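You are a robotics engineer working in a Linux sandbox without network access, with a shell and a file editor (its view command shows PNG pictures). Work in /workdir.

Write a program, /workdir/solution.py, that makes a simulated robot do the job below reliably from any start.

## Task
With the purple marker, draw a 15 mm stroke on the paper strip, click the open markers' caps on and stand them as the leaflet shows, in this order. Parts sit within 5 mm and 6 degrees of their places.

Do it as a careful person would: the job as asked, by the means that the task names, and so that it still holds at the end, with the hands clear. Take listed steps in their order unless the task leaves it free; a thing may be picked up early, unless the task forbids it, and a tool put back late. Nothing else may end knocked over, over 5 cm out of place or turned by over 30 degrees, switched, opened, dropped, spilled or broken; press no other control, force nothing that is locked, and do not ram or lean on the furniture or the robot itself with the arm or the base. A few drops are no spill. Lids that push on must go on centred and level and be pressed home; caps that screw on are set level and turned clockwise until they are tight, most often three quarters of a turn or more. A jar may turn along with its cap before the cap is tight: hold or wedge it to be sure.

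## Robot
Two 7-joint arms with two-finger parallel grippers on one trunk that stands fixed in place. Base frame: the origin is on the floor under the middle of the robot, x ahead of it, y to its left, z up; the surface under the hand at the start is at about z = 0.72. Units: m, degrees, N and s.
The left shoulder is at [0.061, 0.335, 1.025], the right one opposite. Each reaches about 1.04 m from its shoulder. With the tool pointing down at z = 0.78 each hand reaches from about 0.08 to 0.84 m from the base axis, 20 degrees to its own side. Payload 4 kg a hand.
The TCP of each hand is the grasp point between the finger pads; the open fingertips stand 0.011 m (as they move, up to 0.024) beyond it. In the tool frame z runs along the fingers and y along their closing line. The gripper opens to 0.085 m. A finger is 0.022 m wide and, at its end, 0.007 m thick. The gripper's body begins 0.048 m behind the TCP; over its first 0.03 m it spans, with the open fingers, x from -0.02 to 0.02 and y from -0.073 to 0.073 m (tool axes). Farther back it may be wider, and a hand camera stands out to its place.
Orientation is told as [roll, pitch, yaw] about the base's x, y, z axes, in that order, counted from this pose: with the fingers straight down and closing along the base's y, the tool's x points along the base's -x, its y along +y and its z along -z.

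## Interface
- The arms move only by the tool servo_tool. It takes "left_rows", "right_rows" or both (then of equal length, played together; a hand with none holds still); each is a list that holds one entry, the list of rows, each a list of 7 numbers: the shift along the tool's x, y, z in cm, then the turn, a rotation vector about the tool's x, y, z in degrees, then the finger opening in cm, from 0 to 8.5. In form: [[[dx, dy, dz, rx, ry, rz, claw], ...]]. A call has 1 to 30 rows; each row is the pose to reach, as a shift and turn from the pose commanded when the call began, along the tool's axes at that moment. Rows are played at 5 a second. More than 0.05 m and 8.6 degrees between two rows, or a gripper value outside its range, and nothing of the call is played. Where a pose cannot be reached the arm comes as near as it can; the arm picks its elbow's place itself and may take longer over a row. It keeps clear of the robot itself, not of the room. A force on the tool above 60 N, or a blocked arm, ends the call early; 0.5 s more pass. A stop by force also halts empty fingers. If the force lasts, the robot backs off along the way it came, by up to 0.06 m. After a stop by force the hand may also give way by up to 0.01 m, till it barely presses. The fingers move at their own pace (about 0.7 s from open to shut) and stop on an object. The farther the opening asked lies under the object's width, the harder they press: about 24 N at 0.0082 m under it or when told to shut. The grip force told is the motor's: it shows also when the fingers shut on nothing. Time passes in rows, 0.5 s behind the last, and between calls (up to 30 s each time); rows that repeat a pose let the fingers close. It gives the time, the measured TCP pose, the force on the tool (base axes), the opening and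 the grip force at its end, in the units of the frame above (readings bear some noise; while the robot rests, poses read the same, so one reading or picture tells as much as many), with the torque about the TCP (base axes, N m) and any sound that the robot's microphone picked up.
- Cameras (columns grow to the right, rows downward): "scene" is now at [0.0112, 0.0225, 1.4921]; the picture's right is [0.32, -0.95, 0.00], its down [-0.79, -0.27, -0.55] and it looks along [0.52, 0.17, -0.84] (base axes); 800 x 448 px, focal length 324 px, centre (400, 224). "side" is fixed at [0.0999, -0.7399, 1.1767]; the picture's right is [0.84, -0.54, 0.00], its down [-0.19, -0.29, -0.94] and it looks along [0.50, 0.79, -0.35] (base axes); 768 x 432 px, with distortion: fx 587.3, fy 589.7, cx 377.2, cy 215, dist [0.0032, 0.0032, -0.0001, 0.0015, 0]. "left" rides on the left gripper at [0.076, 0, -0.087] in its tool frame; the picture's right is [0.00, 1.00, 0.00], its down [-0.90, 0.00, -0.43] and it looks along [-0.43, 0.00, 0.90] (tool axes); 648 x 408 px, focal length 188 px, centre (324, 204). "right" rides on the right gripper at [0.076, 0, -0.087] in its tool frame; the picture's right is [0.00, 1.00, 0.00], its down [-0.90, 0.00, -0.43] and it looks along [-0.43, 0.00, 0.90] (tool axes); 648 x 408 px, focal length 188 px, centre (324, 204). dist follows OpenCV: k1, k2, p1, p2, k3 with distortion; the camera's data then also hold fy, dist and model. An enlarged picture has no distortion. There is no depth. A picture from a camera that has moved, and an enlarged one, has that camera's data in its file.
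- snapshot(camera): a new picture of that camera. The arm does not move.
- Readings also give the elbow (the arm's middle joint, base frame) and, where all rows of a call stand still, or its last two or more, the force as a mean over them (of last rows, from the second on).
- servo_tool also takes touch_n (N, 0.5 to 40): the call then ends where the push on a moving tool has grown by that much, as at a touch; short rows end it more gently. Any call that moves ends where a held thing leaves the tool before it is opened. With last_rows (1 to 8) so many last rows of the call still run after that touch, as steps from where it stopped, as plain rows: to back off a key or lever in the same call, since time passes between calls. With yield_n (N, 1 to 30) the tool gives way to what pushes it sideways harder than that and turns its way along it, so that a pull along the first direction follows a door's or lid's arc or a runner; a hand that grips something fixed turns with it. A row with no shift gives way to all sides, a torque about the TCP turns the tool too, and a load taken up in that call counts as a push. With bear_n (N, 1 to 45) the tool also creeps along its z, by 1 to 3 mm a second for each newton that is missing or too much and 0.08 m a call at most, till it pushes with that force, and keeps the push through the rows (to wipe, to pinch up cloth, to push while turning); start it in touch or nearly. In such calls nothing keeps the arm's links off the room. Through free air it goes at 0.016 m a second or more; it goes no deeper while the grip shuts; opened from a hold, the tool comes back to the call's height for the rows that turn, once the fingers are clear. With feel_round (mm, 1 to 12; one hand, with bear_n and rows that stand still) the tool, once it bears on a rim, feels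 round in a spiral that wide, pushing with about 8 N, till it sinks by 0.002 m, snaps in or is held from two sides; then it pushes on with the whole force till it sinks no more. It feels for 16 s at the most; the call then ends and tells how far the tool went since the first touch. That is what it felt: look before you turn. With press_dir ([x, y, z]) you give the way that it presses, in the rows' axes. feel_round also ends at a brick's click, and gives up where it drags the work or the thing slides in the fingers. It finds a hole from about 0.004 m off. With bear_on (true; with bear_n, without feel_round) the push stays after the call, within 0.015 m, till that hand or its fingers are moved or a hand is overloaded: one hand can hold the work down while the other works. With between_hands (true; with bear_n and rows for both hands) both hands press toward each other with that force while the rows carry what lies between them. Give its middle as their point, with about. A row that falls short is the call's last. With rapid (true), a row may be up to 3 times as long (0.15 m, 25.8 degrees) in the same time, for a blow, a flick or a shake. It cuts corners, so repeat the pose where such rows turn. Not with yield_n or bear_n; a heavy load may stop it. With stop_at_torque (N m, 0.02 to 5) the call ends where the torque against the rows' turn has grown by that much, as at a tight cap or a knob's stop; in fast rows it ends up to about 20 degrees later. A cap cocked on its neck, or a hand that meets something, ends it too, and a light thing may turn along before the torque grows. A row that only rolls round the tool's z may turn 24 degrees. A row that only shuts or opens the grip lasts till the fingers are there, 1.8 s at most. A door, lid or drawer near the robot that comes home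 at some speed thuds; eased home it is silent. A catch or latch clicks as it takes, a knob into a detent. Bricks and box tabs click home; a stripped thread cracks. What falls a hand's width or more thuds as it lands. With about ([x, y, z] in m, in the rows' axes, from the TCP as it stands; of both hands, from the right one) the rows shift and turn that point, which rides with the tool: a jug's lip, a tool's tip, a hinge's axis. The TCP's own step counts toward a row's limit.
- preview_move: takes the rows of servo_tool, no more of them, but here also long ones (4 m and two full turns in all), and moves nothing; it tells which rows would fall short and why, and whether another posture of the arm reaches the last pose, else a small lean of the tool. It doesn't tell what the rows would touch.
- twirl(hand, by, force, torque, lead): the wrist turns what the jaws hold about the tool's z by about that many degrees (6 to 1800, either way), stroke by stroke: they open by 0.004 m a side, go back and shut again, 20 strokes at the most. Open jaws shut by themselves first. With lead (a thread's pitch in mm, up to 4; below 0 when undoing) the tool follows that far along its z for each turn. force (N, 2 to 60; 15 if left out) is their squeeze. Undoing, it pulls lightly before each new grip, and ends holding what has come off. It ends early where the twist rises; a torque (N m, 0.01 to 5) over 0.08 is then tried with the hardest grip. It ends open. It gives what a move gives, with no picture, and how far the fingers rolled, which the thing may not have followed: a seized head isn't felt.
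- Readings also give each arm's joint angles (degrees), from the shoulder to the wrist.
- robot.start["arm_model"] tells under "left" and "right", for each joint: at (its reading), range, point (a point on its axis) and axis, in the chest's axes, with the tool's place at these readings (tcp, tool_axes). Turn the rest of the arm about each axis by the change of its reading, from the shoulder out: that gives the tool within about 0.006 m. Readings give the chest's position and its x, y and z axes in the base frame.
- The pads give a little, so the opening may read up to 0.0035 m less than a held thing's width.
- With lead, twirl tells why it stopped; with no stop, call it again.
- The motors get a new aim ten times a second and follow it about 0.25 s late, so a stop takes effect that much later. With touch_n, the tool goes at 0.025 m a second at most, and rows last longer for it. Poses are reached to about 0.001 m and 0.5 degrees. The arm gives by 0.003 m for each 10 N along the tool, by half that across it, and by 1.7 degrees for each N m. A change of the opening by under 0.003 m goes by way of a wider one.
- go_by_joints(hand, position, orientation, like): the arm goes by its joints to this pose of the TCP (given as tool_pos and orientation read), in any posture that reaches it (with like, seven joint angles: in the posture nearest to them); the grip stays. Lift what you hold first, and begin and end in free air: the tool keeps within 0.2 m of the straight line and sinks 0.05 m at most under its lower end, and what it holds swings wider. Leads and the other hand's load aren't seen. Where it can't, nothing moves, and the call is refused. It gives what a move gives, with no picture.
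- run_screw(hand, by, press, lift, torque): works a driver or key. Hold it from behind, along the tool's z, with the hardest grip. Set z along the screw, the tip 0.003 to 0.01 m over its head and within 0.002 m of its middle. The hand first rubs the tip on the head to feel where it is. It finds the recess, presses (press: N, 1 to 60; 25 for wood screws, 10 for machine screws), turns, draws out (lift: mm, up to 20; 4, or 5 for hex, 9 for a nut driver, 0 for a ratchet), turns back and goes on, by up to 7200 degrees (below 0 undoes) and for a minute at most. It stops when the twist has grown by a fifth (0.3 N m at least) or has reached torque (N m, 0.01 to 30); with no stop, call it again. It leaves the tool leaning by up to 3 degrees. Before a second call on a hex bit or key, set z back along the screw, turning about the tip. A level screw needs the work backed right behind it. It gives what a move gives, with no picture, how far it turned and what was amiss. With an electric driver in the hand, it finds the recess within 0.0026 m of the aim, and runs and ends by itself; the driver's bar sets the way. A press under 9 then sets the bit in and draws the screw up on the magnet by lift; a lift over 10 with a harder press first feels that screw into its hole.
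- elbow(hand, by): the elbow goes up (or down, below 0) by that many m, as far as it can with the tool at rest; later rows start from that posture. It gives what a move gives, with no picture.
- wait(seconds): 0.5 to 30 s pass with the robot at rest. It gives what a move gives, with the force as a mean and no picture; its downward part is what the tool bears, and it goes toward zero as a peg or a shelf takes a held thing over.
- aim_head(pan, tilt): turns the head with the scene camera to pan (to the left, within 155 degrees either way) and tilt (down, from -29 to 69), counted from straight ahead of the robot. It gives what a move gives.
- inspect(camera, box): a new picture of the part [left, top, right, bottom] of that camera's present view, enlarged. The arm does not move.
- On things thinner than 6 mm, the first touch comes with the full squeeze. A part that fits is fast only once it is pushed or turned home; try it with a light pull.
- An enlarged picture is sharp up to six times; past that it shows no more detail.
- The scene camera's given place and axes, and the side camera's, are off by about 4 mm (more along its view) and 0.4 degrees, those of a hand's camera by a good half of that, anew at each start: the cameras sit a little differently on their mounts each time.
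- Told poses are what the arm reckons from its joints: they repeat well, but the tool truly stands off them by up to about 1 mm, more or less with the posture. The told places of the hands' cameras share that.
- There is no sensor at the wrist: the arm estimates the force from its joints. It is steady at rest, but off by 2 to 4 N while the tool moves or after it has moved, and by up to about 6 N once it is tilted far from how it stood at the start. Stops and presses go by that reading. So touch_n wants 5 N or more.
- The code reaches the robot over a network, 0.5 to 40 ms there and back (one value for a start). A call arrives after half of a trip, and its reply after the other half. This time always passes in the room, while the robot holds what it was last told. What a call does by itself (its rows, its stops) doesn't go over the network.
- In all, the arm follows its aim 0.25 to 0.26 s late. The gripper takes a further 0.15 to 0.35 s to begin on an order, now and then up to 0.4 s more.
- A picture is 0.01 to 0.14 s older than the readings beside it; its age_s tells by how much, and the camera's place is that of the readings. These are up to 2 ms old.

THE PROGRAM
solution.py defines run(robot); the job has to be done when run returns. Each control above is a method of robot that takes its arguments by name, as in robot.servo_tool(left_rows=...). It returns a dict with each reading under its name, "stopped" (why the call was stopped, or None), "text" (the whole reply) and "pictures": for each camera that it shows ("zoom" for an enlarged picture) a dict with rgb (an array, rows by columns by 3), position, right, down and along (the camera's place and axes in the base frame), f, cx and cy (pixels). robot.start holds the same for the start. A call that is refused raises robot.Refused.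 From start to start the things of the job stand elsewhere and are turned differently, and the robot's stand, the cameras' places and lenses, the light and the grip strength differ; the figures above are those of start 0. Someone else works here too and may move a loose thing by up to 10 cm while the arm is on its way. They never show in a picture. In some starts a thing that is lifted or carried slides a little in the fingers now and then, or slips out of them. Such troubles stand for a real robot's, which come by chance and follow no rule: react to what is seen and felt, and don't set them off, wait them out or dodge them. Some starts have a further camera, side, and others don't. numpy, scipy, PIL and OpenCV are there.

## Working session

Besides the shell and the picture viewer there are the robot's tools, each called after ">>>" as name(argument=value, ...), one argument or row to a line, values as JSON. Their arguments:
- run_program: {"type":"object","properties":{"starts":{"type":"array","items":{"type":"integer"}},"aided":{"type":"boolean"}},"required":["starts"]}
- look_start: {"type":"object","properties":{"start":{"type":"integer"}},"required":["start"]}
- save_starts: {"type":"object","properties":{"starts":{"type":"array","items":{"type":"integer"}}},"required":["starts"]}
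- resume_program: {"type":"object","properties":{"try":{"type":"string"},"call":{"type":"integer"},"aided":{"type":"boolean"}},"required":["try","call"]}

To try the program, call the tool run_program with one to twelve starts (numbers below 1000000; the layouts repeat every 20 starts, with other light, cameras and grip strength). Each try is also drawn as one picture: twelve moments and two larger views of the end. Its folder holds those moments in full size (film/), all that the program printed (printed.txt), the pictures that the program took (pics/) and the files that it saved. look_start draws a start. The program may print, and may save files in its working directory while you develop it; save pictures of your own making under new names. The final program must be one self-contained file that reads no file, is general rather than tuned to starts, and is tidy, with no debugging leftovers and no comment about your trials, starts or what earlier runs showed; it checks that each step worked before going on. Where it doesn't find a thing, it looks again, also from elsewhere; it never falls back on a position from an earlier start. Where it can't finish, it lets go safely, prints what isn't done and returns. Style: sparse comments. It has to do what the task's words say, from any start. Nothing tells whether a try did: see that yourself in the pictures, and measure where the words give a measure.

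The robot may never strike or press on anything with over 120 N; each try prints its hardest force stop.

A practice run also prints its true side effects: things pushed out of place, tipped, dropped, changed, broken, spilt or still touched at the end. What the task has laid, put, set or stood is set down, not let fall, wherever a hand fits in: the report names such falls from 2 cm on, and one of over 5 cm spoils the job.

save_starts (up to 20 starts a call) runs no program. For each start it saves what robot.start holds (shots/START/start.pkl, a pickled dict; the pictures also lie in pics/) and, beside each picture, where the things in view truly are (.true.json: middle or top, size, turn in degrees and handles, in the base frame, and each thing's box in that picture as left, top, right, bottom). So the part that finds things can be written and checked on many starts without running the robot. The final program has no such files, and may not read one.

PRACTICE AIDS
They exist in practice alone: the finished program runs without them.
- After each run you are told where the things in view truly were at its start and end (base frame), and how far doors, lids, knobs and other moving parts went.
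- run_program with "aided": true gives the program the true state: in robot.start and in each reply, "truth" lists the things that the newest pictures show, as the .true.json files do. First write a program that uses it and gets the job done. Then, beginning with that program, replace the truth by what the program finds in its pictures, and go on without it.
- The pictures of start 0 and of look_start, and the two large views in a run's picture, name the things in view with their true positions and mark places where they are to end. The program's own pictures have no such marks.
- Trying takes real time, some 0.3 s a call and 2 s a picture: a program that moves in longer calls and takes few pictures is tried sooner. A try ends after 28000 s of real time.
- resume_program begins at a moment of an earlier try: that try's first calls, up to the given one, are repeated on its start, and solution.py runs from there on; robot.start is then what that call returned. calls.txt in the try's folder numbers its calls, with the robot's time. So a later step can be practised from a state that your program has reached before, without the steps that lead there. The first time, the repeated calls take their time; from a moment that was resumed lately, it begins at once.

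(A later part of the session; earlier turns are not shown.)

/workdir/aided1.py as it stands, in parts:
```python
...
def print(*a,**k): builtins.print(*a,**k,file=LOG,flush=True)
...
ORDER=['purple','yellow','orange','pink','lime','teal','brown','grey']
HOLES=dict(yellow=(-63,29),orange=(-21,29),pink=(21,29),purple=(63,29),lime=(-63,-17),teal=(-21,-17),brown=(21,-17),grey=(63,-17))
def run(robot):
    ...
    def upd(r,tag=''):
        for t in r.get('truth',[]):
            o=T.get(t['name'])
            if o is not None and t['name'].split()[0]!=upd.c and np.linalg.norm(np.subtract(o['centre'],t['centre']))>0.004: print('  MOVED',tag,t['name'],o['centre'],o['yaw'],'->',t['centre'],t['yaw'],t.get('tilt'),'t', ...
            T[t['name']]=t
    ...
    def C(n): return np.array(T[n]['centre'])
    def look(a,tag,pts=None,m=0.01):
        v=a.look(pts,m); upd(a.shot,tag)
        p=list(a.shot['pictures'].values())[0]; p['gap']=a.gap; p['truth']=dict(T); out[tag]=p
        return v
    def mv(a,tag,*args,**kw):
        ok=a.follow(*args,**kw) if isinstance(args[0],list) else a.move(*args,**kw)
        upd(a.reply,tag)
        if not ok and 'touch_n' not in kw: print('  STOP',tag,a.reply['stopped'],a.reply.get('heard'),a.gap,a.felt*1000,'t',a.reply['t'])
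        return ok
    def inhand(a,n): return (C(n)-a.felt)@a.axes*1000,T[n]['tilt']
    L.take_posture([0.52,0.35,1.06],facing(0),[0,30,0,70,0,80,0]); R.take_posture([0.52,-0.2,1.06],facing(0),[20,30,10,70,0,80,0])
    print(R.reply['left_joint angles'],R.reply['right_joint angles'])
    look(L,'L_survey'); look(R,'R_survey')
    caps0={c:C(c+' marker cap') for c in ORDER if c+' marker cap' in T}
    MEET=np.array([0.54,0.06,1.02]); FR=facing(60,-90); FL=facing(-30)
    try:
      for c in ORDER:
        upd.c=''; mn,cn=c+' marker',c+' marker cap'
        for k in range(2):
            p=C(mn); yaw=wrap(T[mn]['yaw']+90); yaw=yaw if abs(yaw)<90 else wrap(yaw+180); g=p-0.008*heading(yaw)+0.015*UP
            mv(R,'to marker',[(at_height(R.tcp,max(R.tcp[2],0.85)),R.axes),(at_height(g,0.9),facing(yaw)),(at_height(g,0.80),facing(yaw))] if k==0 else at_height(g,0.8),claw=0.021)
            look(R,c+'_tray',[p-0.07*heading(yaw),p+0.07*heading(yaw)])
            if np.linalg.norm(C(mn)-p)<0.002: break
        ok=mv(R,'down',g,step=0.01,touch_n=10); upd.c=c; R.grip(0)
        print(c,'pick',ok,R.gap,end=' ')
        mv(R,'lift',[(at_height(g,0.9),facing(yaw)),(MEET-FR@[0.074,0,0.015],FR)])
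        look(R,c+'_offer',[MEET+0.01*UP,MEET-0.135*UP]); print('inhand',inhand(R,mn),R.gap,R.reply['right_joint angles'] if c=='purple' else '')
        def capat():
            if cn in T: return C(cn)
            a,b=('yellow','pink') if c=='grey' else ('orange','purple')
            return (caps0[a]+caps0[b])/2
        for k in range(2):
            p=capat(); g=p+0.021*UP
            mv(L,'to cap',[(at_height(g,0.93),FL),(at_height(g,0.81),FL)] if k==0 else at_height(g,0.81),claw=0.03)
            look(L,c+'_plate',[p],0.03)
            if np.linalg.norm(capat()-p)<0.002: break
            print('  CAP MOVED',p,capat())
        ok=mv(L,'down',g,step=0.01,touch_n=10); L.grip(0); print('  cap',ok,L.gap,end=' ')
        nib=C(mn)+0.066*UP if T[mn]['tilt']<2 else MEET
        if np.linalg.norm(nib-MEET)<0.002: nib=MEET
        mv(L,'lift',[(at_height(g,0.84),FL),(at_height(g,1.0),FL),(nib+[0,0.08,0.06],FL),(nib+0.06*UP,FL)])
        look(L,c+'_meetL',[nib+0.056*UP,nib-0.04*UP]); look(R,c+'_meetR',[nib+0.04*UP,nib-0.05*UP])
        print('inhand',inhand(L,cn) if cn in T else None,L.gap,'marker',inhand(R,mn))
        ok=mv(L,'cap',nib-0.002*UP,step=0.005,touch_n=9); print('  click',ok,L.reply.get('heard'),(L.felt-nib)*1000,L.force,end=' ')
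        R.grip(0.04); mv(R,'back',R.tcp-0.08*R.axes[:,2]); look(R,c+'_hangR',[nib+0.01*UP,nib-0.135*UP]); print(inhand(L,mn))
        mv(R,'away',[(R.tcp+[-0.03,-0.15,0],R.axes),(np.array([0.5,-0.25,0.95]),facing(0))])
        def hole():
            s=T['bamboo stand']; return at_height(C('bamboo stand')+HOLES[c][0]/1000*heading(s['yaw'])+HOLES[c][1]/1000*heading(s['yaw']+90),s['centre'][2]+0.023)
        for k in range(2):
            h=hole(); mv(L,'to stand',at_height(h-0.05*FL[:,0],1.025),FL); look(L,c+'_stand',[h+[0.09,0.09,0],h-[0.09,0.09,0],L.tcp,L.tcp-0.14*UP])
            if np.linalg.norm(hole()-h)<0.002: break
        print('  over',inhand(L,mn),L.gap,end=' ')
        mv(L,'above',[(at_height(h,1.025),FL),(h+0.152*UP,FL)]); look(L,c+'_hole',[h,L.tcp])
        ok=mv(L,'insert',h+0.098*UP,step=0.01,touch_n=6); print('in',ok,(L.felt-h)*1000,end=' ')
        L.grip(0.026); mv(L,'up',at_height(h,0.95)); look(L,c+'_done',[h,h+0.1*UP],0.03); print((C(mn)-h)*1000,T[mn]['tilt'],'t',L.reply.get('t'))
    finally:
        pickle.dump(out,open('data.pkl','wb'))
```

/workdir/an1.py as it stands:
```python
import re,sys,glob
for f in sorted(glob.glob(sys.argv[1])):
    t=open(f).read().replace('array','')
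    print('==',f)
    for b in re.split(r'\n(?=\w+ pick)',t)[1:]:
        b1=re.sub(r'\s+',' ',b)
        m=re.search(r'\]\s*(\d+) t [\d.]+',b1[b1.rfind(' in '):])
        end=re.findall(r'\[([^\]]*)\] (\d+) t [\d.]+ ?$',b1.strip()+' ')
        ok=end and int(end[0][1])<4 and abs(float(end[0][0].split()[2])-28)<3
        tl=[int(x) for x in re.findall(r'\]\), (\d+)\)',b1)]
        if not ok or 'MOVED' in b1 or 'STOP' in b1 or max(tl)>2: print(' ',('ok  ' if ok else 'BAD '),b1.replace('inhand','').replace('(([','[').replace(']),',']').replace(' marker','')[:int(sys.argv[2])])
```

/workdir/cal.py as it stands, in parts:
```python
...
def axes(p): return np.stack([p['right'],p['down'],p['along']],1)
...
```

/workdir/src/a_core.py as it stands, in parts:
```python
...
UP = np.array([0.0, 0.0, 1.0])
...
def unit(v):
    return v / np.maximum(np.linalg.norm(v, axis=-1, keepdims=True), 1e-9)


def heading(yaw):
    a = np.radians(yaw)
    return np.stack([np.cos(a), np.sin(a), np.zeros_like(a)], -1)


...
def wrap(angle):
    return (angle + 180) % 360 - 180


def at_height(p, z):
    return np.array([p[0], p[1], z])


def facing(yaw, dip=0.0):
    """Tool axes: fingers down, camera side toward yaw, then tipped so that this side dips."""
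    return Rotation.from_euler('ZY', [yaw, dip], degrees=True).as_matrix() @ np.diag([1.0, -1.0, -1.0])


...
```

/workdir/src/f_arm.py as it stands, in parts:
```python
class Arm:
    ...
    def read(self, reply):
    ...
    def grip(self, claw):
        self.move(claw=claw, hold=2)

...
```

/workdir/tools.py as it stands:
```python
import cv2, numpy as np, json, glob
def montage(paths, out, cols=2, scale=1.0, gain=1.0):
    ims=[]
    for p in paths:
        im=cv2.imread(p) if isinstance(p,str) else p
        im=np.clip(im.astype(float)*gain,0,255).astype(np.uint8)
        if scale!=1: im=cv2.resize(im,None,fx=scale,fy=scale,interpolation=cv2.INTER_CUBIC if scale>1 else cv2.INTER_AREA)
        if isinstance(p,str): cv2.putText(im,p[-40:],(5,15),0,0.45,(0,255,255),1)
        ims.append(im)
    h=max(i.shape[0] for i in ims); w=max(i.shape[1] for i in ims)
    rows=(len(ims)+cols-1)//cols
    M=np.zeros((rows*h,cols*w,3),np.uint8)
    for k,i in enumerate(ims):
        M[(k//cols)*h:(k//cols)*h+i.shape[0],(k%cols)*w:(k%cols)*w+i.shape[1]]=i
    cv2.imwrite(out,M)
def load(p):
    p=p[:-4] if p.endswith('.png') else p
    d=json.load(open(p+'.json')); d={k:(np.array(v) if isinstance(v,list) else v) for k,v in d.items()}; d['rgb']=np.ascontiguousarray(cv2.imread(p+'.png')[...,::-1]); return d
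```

View /workdir/runs/012_start101/film.png

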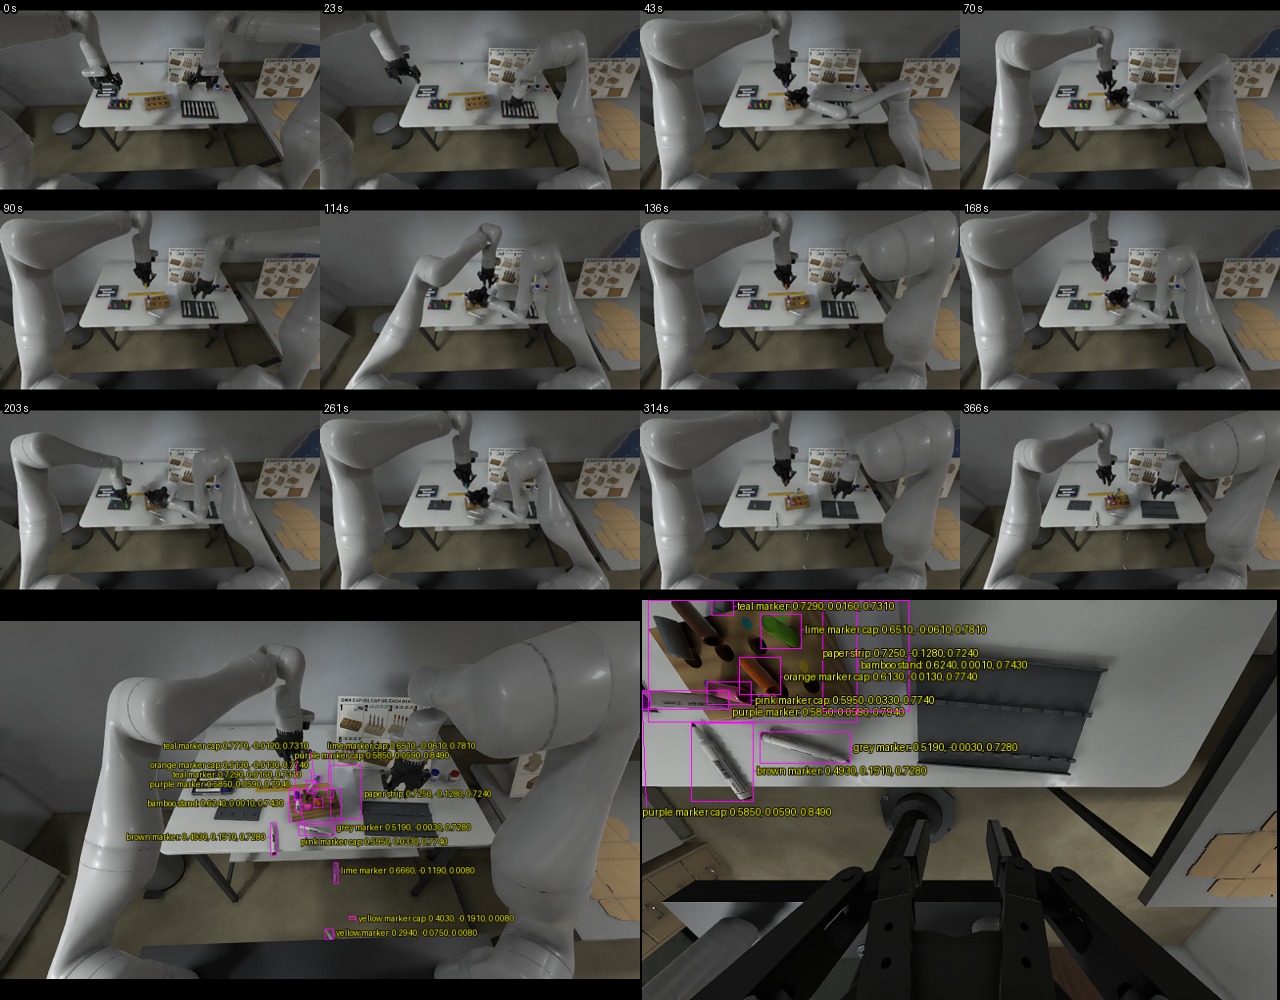

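```bash
cd /workdir
python3 - <<'E'
s=open('aided1.py').read()
head=s[:s.index("    caps0=")].replace("o['yaw'],'->',t['centre'],t['yaw']","o.get('yaw'),'->',t['centre'],t.get('yaw')")
body='''    caps0={c:C(c+' marker cap') for c in ORDER if c+' marker cap' in T}
    caps0['grey']=(caps0['yellow']+caps0['pink'])/2+0.0017*unit(caps0['lime']-caps0['orange'])*0; caps0['brown']=(caps0['orange']+caps0['purple'])/2
    MEET=np.array([0.55,0.07,1.02]); FR=facing(65,-90); FL=facing(-25,-20); H=heading(-25)
    def tcpL(top): return top-0.010*UP-0.014*FL[:,2]
    def topL(): return L.felt+0.010*UP+0.014*FL[:,2]
    try:
      for c in ORDER:
        upd.c=''; mn,cn=c+' marker',c+' marker cap'
        def capat():
            if cn in T: return C(cn)
            return caps0[c]-0.002*heading(0)*0
        for k in range(3):
            p=capat()+0.017*UP; g=tcpL(p)
            mv(L,'to cap',[(at_height(L.tcp,max(L.tcp[2],0.93)),FL),(at_height(g,0.93),FL),(at_height(g,0.815),FL)] if k==0 else at_height(g,0.815),claw=0.028)
            look(L,c+'_plate',[p],0.04)
            if np.linalg.norm(capat()+0.017*UP-p)<0.002: break
            print('  CAP MOVED',p,capat())
        ok=mv(L,'down',g,step=0.01,touch_n=10); upd.c=c; L.grip(0); print(c,'pick cap',ok,L.gap,end=' ')
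        mv(L,'lift',[(at_height(g,0.84),FL),(at_height(g,1.06),FL)])
        for k in range(3):
            p=C(mn); yaw=wrap(T[mn]['yaw']+90); yaw=yaw if abs(yaw)<90 else wrap(yaw+180); g=p-0.008*heading(yaw)+0.015*UP
            mv(R,'to marker',[(at_height(R.tcp,max(R.tcp[2],0.85)),R.axes),(at_height(g,0.9),facing(yaw)),(at_height(g,0.80),facing(yaw))] if k==0 else at_height(g,0.8),claw=0.021)
            look(R,c+'_tray',[p-0.07*heading(yaw),p+0.07*heading(yaw)])
            if np.linalg.norm(C(mn)-p)<0.002: break
            print('  MARKER MOVED',p,C(mn))
        ok=mv(R,'down',g,step=0.01,touch_n=10); R.grip(0)
        print('marker',ok,R.gap,end=' ')
        if not mv(R,'lift',[(at_height(g,0.93),facing(yaw)),(MEET-FR@[0.074,0,0.015],FR)]): look(R,'lostR'); return
        nib=MEET
        if not mv(L,'meet',tcpL(nib+0.054*UP-0.022*H)): look(L,'lostL'); return
        look(L,c+'_meetL',[nib+0.056*UP-0.022*H,nib-0.04*UP]); look(R,c+'_meetR',[nib+0.04*UP-0.022*H,nib-0.13*UP])
        print('inhand',((C(cn)+0.017*UP-topL())*1000,T[cn]['tilt']) if cn in T else None,L.gap,'marker',inhand(R,mn))
        mv(L,'line up',tcpL(nib+0.04*UP))
        ok=mv(L,'cap',tcpL(nib-0.004*UP),step=0.005,touch_n=12); print('  click',ok,L.reply.get('heard'),(topL()-nib)*1000,L.force,end=' ')
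        if 'snap' not in str(L.reply.get('heard')): print('NO SNAP'); return
        R.grip(0.04); mv(R,'back',R.tcp-0.08*R.axes[:,2])
        mv(R,'away',[(R.tcp+[-0.03,-0.15,0],R.axes),(np.array([0.5,-0.3,0.97]),facing(0))])
        def hole():
            s=T['bamboo stand']; return at_height(C('bamboo stand')+HOLES[c][0]/1000*heading(s['yaw'])+HOLES[c][1]/1000*heading(s['yaw']+90),s['centre'][2]+0.023)
        for k in range(3):
            h=hole()
            if not mv(L,'to stand',tcpL(at_height(h-0.035*H,1.02)),FL): look(L,'lostL'); return
            s=C('bamboo stand'); look(L,c+'_stand',[s+[0.1,0.1,0.02],s+[-0.1,-0.1,0.02],s+[0.1,-0.1,0.02],s+[-0.1,0.1,0.02]])
            if np.linalg.norm(hole()-h)<0.002: break
            print('  STAND MOVED')
        print('  over',((C(mn)+0.072*UP-topL())*1000,T[mn]['tilt']),L.gap,(L.felt-tcpL(at_height(h-0.035*H,1.02)))*1000,end=' ')
        mv(L,'above',[(tcpL(at_height(h,1.02)),FL),(tcpL(h+0.148*UP),FL)]); look(L,c+'_hole',[h,h+0.148*UP],0.02)
        for d in [(0,0),(2,0),(-2,0),(0,2),(0,-2),(4,0),(-4,0),(3,2),(3,-2),(-3,2),(-3,-2)]:
            o=(d[0]*H+d[1]*heading(65))/1000
            if d!=(0,0): mv(L,'retry',[(L.tcp+0.005*UP,FL),(tcpL(h+o+0.143*UP),FL)])
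            ok=mv(L,'insert',tcpL(h+o+0.094*UP),step=0.01,touch_n=6)
            if (topL()-h)[2]<0.106: break
            print('MISS',d,(topL()-h)*1000,end=' ')
        print('in',ok,(topL()-h)*1000,end=' ')
        L.grip(0.026); mv(L,'up',at_height(L.tcp,0.95)); look(L,c+'_done',[h,h+0.1*UP],0.03); print((C(mn)-h)*1000,T[mn]['tilt'],'t',L.reply.get('t'))
    finally:
        pickle.dump(out,open('data.pkl','wb'))
'''
open('aided2.py','w').write(head+body)
E
cat src/a_core.py src/f_arm.py aided2.py > solution.py; python3 -m py_compile solution.py
```

```text
(no output)
```

>>> run_program(
  starts=[101,103],
  aided=true,
)

```text
start 101: the program ran to its end; ended at 336 s after 203 calls; force stops 0; side effects: set grey is still touched; set grey/cap is still touched; picture: runs/013_start101/film.png
truly, at the start (base frame, m): purple marker middle [0.566, -0.268, 0.738], turned -94.0 degrees; paper strip middle [0.725, -0.128, 0.724], its own corners [[0.576, -0.082, 0.722], [0.578, -0.175, 0.739], [0.869, -0.168, 0.747], [0.872, -0.077, 0.727]], 100% lying open; bamboo stand middle [0.624, 0.001, 0.743], turned 99.0 degrees; yellow marker middle [0.558, -0.361, 0.738], turned -94.0 degrees; orange marker middle [0.57, -0.206, 0.738], turned -94.0 degrees; pink marker middle [0.553, -0.423, 0.738], turned -95.0 degrees; lime marker middle [0.561, -0.33, 0.738], turned -95.0 degrees; teal marker middle [0.568, -0.237, 0.738], turned -95.0 degrees; brown marker middle [0.556, -0.39, 0.738], turned -94.0 degrees; grey marker middle [0.563, -0.299, 0.738], turned -94.0 degrees; yellow marker cap middle [0.606, 0.274, 0.745], turned -94.0 degrees; orange marker cap middle [0.647, 0.228, 0.745], turned -94.0 degrees; pink marker cap middle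 [0.613, 0.357, 0.745], turned -94.0 degrees; purple marker cap middle [0.653, 0.312, 0.745], turned -94.0 degrees; lime marker cap middle [0.603, 0.232, 0.745], turned -94.0 degrees; teal marker cap middle [0.657, 0.354, 0.745], turned -94.0 degrees
truly, at the end (base frame, m): purple marker middle [0.585, 0.059, 0.794], turned 40.0 degrees; paper strip middle [0.725, -0.128, 0.724], its own corners [[0.576, -0.082, 0.722], [0.578, -0.175, 0.739], [0.869, -0.168, 0.747], [0.872, -0.077, 0.727]], 100% lying open; bamboo stand middle [0.624, 0.001, 0.743], turned 99.0 degrees; yellow marker middle [0.604, -0.066, 0.794], turned 31.0 degrees; orange marker middle [0.599, -0.023, 0.794], turned -14.0 degrees; pink marker middle [0.591, 0.017, 0.794], turned 11.0 degrees; lime marker middle [0.649, -0.058, 0.794], turned 9.0 degrees; teal marker middle [0.643, -0.016, 0.794], turned 9.0 degrees; brown marker middle [0.637, 0.024, 0.794], turned -36.0 degrees; grey marker middle [0.55, 0.071, 0.947], turned -15.0 degrees; yellow marker cap middle [0.604, -0.066, 0.849], turned -94.0 degrees; orange marker cap middle [0.599, -0.023, 0.849], turned -94.0 degrees; pink marker cap middle [0.591, 0.017, 0.849], turned -95.0 degrees; purple marker cap middle [0.585, 0.059, 0.849], turned -94.0 degrees; lime marker cap middle [0.649, -0.058, 0.849], turned -95.0 degrees; teal marker cap middle [0.643, -0.016, 0.849], turned -94.0 degrees

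start 103: the program ran to its end; ended at 372 s after 214 calls; force stops 0; side effects: none; picture: runs/013_start103/film.png
truly, at the start (base frame, m): purple marker middle [0.539, -0.126, 0.738], turned -89.0 degrees; paper strip middle [0.676, 0.023, 0.726], its own corners [[0.526, 0.066, 0.723], [0.529, -0.026, 0.744], [0.826, -0.02, 0.734], [0.822, 0.075, 0.72]], 100% lying open; bamboo stand middle [0.656, 0.123, 0.745], turned -52.0 degrees; yellow marker middle [0.54, -0.219, 0.738], turned -89.0 degrees; orange marker middle [0.539, -0.064, 0.738], turned -89.0 degrees; pink marker middle [0.541, -0.281, 0.738], turned -89.0 degrees; lime marker middle [0.54, -0.188, 0.738], turned -89.0 degrees; teal marker middle [0.539, -0.095, 0.738], turned -89.0 degrees; brown marker middle [0.541, -0.248, 0.738], turned -89.0 degrees; grey marker middle [0.54, -0.157, 0.738], turned -89.0 degrees; yellow marker cap middle [0.532, 0.417, 0.745], turned -89.0 degrees; orange marker cap middle [0.577, 0.376, 0.745], turned -89.0 degrees; pink marker cap middle [0.531, 0.501, 0.745], turned -89.0 degrees; purple marker cap middle [0.576, 0.46, 0.745], turned -89.0 degrees; lime marker cap middle [0.533, 0.375, 0.745], turned -89.0 degrees; teal marker cap middle [0.575, 0.502, 0.745], turned -89.0 degrees
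truly, at the end (base frame, m): purple marker middle [0.716, 0.092, 0.796], turned 29.0 degrees; paper strip middle [0.676, 0.023, 0.726], its own corners [[0.526, 0.066, 0.723], [0.529, -0.026, 0.744], [0.826, -0.02, 0.733], [0.823, 0.075, 0.72]], 100% lying open; bamboo stand middle [0.656, 0.123, 0.745], turned -52.0 degrees; yellow marker middle [0.64, 0.192, 0.794], turned 37.0 degrees; orange marker middle [0.665, 0.159, 0.795], turned -16.0 degrees; pink marker middle [0.692, 0.126, 0.795], turned 9.0 degrees; lime marker middle [0.603, 0.164, 0.794], turned 17.0 degrees; teal marker middle [0.629, 0.131, 0.795], turned 7.0 degrees; brown marker middle [0.654, 0.097, 0.796], turned -36.0 degrees; grey marker middle [0.68, 0.065, 0.796], turned -14.0 degrees; yellow marker cap middle [0.639, 0.193, 0.849], turned -89.0 degrees; orange marker cap middle [0.665, 0.16, 0.85], turned -89.0 degrees; pink marker cap middle [0.691, 0.127, 0.851], turned -89.0 degrees; purple marker cap middle [0.716, 0.093, 0.852], turned -89.0 degrees; lime marker cap middle [0.603, 0.165, 0.85], turned -89.0 degrees; teal marker cap middle [0.629, 0.132, 0.85], turned -90.0 degrees
```

```bash
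cd /workdir; sed -i 's/ or .STOP. in b1/ or "STOP" in b1 or "MISS" in b1/' an1.py; python3 an1.py 'runs/013*/log.txt' 480; sed -e 's/array//g; s/  */ /g; s/inhand//g' runs/013_start103/log.txt | head -4
```

```text
== runs/013_start101/log.txt
  ok   pink pick cap True 0.0169 True 0.0151  [ 1.4, -1. , 0.7] 1) 0.0169 [ 7.2, -0.2, 14.7] 0) click True snap [0.5 0.1 0.2] [-1. 3.6 5.8] over [ 0.5, -0.9, 0.9] 1) 0.0169 [-0.8 -1.1 -4.9] MISS (0, 0) [ 0.6 -1. 136.8] in False [ 1.3 -1.1 99.1] [-1.1 -0.2 28. ] 0 t 186.0
  BAD  grey pick cap True 0.0169 True 0.0151  None 0.0169 [ 7.3, -0.6, 15.9] 1) click False None [ 0.4 -0.9 19.2] [0.3 0. 2. ] NO SNAP 
== runs/013_start103/log.txt
  ok   pink pick cap True 0.0169 True 0.0151  [ 1. , -1.2, -0.5] 3) 0.0164 [ 7.2, 0. , 15.4] 0) click True snap [-1.2 0.6 2.6] [-0.6 1.1 9.2] over [ 2.7, -0.7, -0.7] 1) 0.0164 [ 0.3 0.6 -6.3] in False [ -0.9 0.7 100.6] [ 0.2 1.7 27. ] 1 t 194.5
  ok   brown pick cap True 0.0169 True 0.0151  None 0.0169 [ 7.8, -0. , 15.6] 1) click True snap [-0.2 -0.1 2.7] [ 2.4 -0.9 10.1] over [-0.9, -0.2, -0.7] 1) 0.0169 [-0.9 1.4 -7.3] MISS (0, 0) [ -1.2 -0. 137.8] in False [ 1.9 -0.8 100.1] [-1.5 1. 28. ] 1 t 328.2
[-7.4, 21.1, -7.1, 78.0, 2.6, 81.0, 0.3] [29.0, 23.8, 21.4, 74.7, -8.7, 83.2, -8.1]
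purple pick cap True 0.0164 marker True 0.0151  (([ 0.9, -0.4, -0.4]), 0) 0.0164 marker (([ 8.4, -0.1, 16.7]), 1)
 click True snap [-1.4 1.2 3.4] [-0.8 2.4 10. ] over (([-0.2, 0.6, -1.2]), 1) 0.0164 [-0.7 -0.6 -7.8] in False [ -0.5 -0. 100.6] [-0.6 1.8 28. ] 1 t 61.9
yellow pick cap True 0.0164 marker True 0.0151  (([ 0.8, -0.9, -0.9]), 1) 0.0164 marker (([ 7.7, 0.8, 15.3]), 0)
```

```bash
cd /workdir; cat > vw.py <<'E'
import sys,pickle,numpy as np
from tools import *
# vw.py out cols scale  run:key ...
ims=[];C={}
for a in sys.argv[4:]:
    r,k=a.split(':')
    if r not in C: C={r:pickle.load(open(glob.glob(f'runs/{r}*/data.pkl')[0],'rb'))}
    im=C[r][k]['rgb'][...,::-1].astype(float); im=np.clip(im*200/np.percentile(im,97),0,255).astype(np.uint8).copy()
    cv2.putText(im,a,(5,15),0,0.5,(0,255,255),1); ims.append(im)
montage(ims,sys.argv[1],int(sys.argv[2]),float(sys.argv[3]))
E
python3 vw.py tmp/m.png 2 1 013_start101:{grey_meetR,grey_meetL,grey_plate,pink_hole,brown_stand,brown_hole}
```

```text
(no output)
```

View /workdir/tmp/m.png

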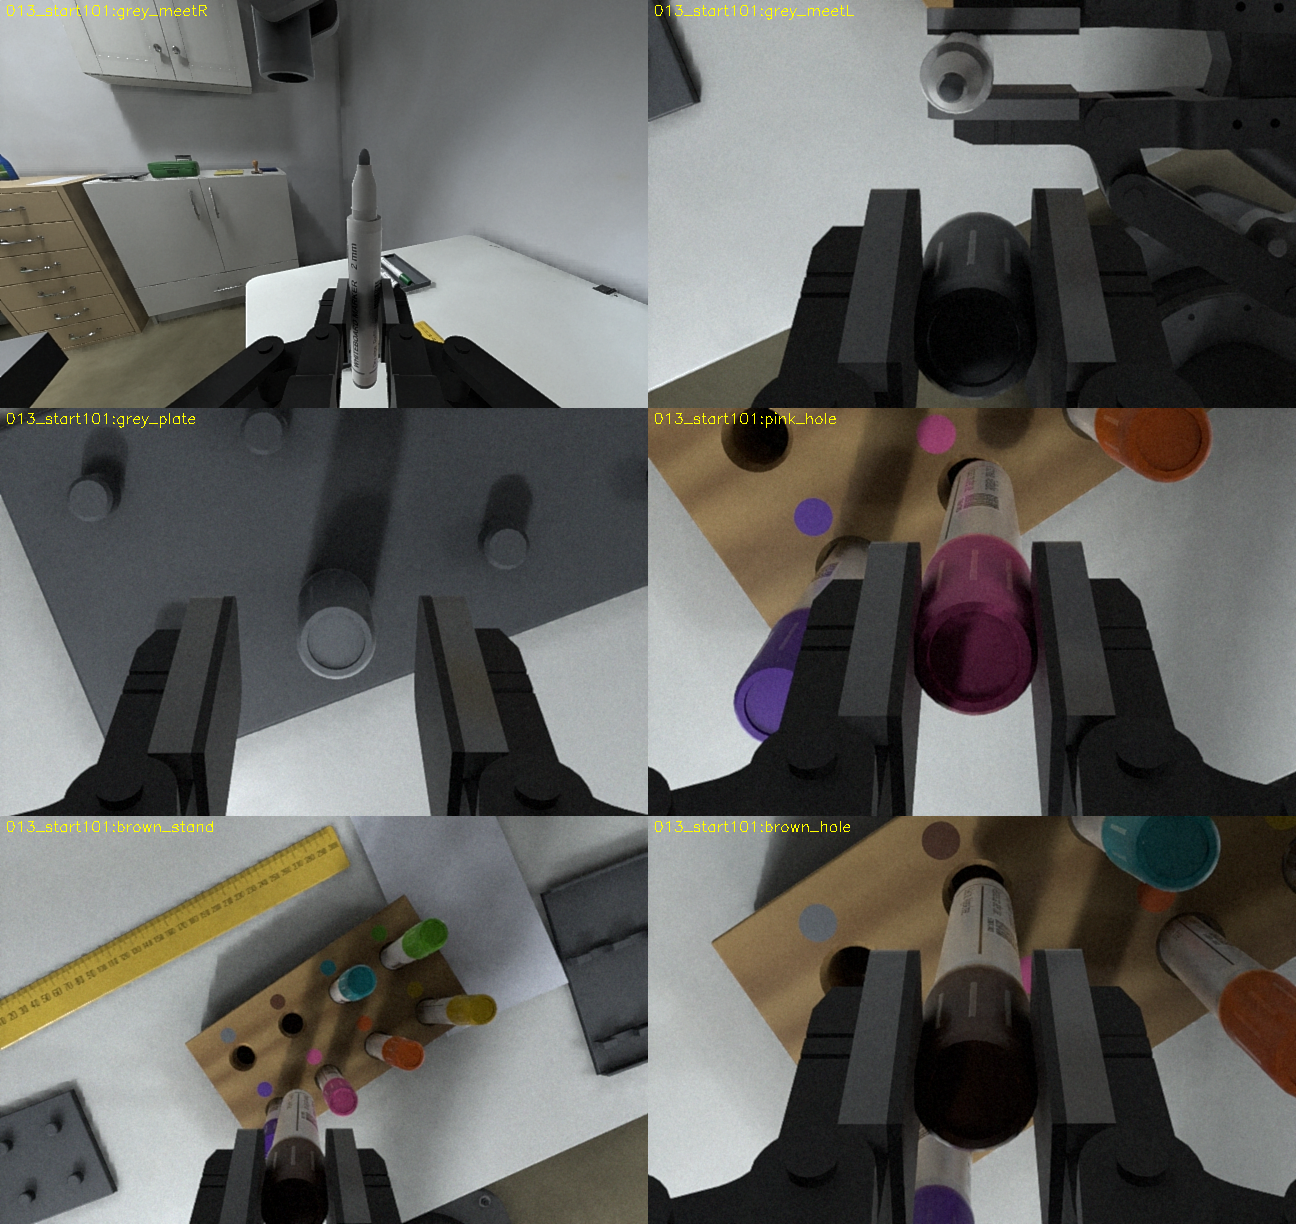

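```bash
cd /workdir; python3 - <<'E'
s=open('aided2.py').read()
s=s.replace("return caps0[c]-0.002*heading(0)*0","return caps0[c]-0.0025*heading(-30)")
s=s.replace("        def hole():","        L.read(R.reply); L.tcp=L.felt\n        def hole():")
s=s.replace("L.grip(0.026); mv(L,'up'","L.grip(0.026); L.tcp=L.felt; mv(L,'up'")
s=s.replace("tcpL(nib-0.004*UP),step=0.005,touch_n=12","tcpL(nib-0.003*UP),step=0.005,touch_n=14")
s=s.replace("0.054*UP-0.022*H","0.054*UP-0.015*H").replace("0.056*UP-0.022*H","0.056*UP-0.015*H")
open('aided2.py','w').write(s)
E
cat src/a_core.py src/f_arm.py aided2.py > solution.py; python3 -m py_compile solution.py
```

```text
(no output)
```

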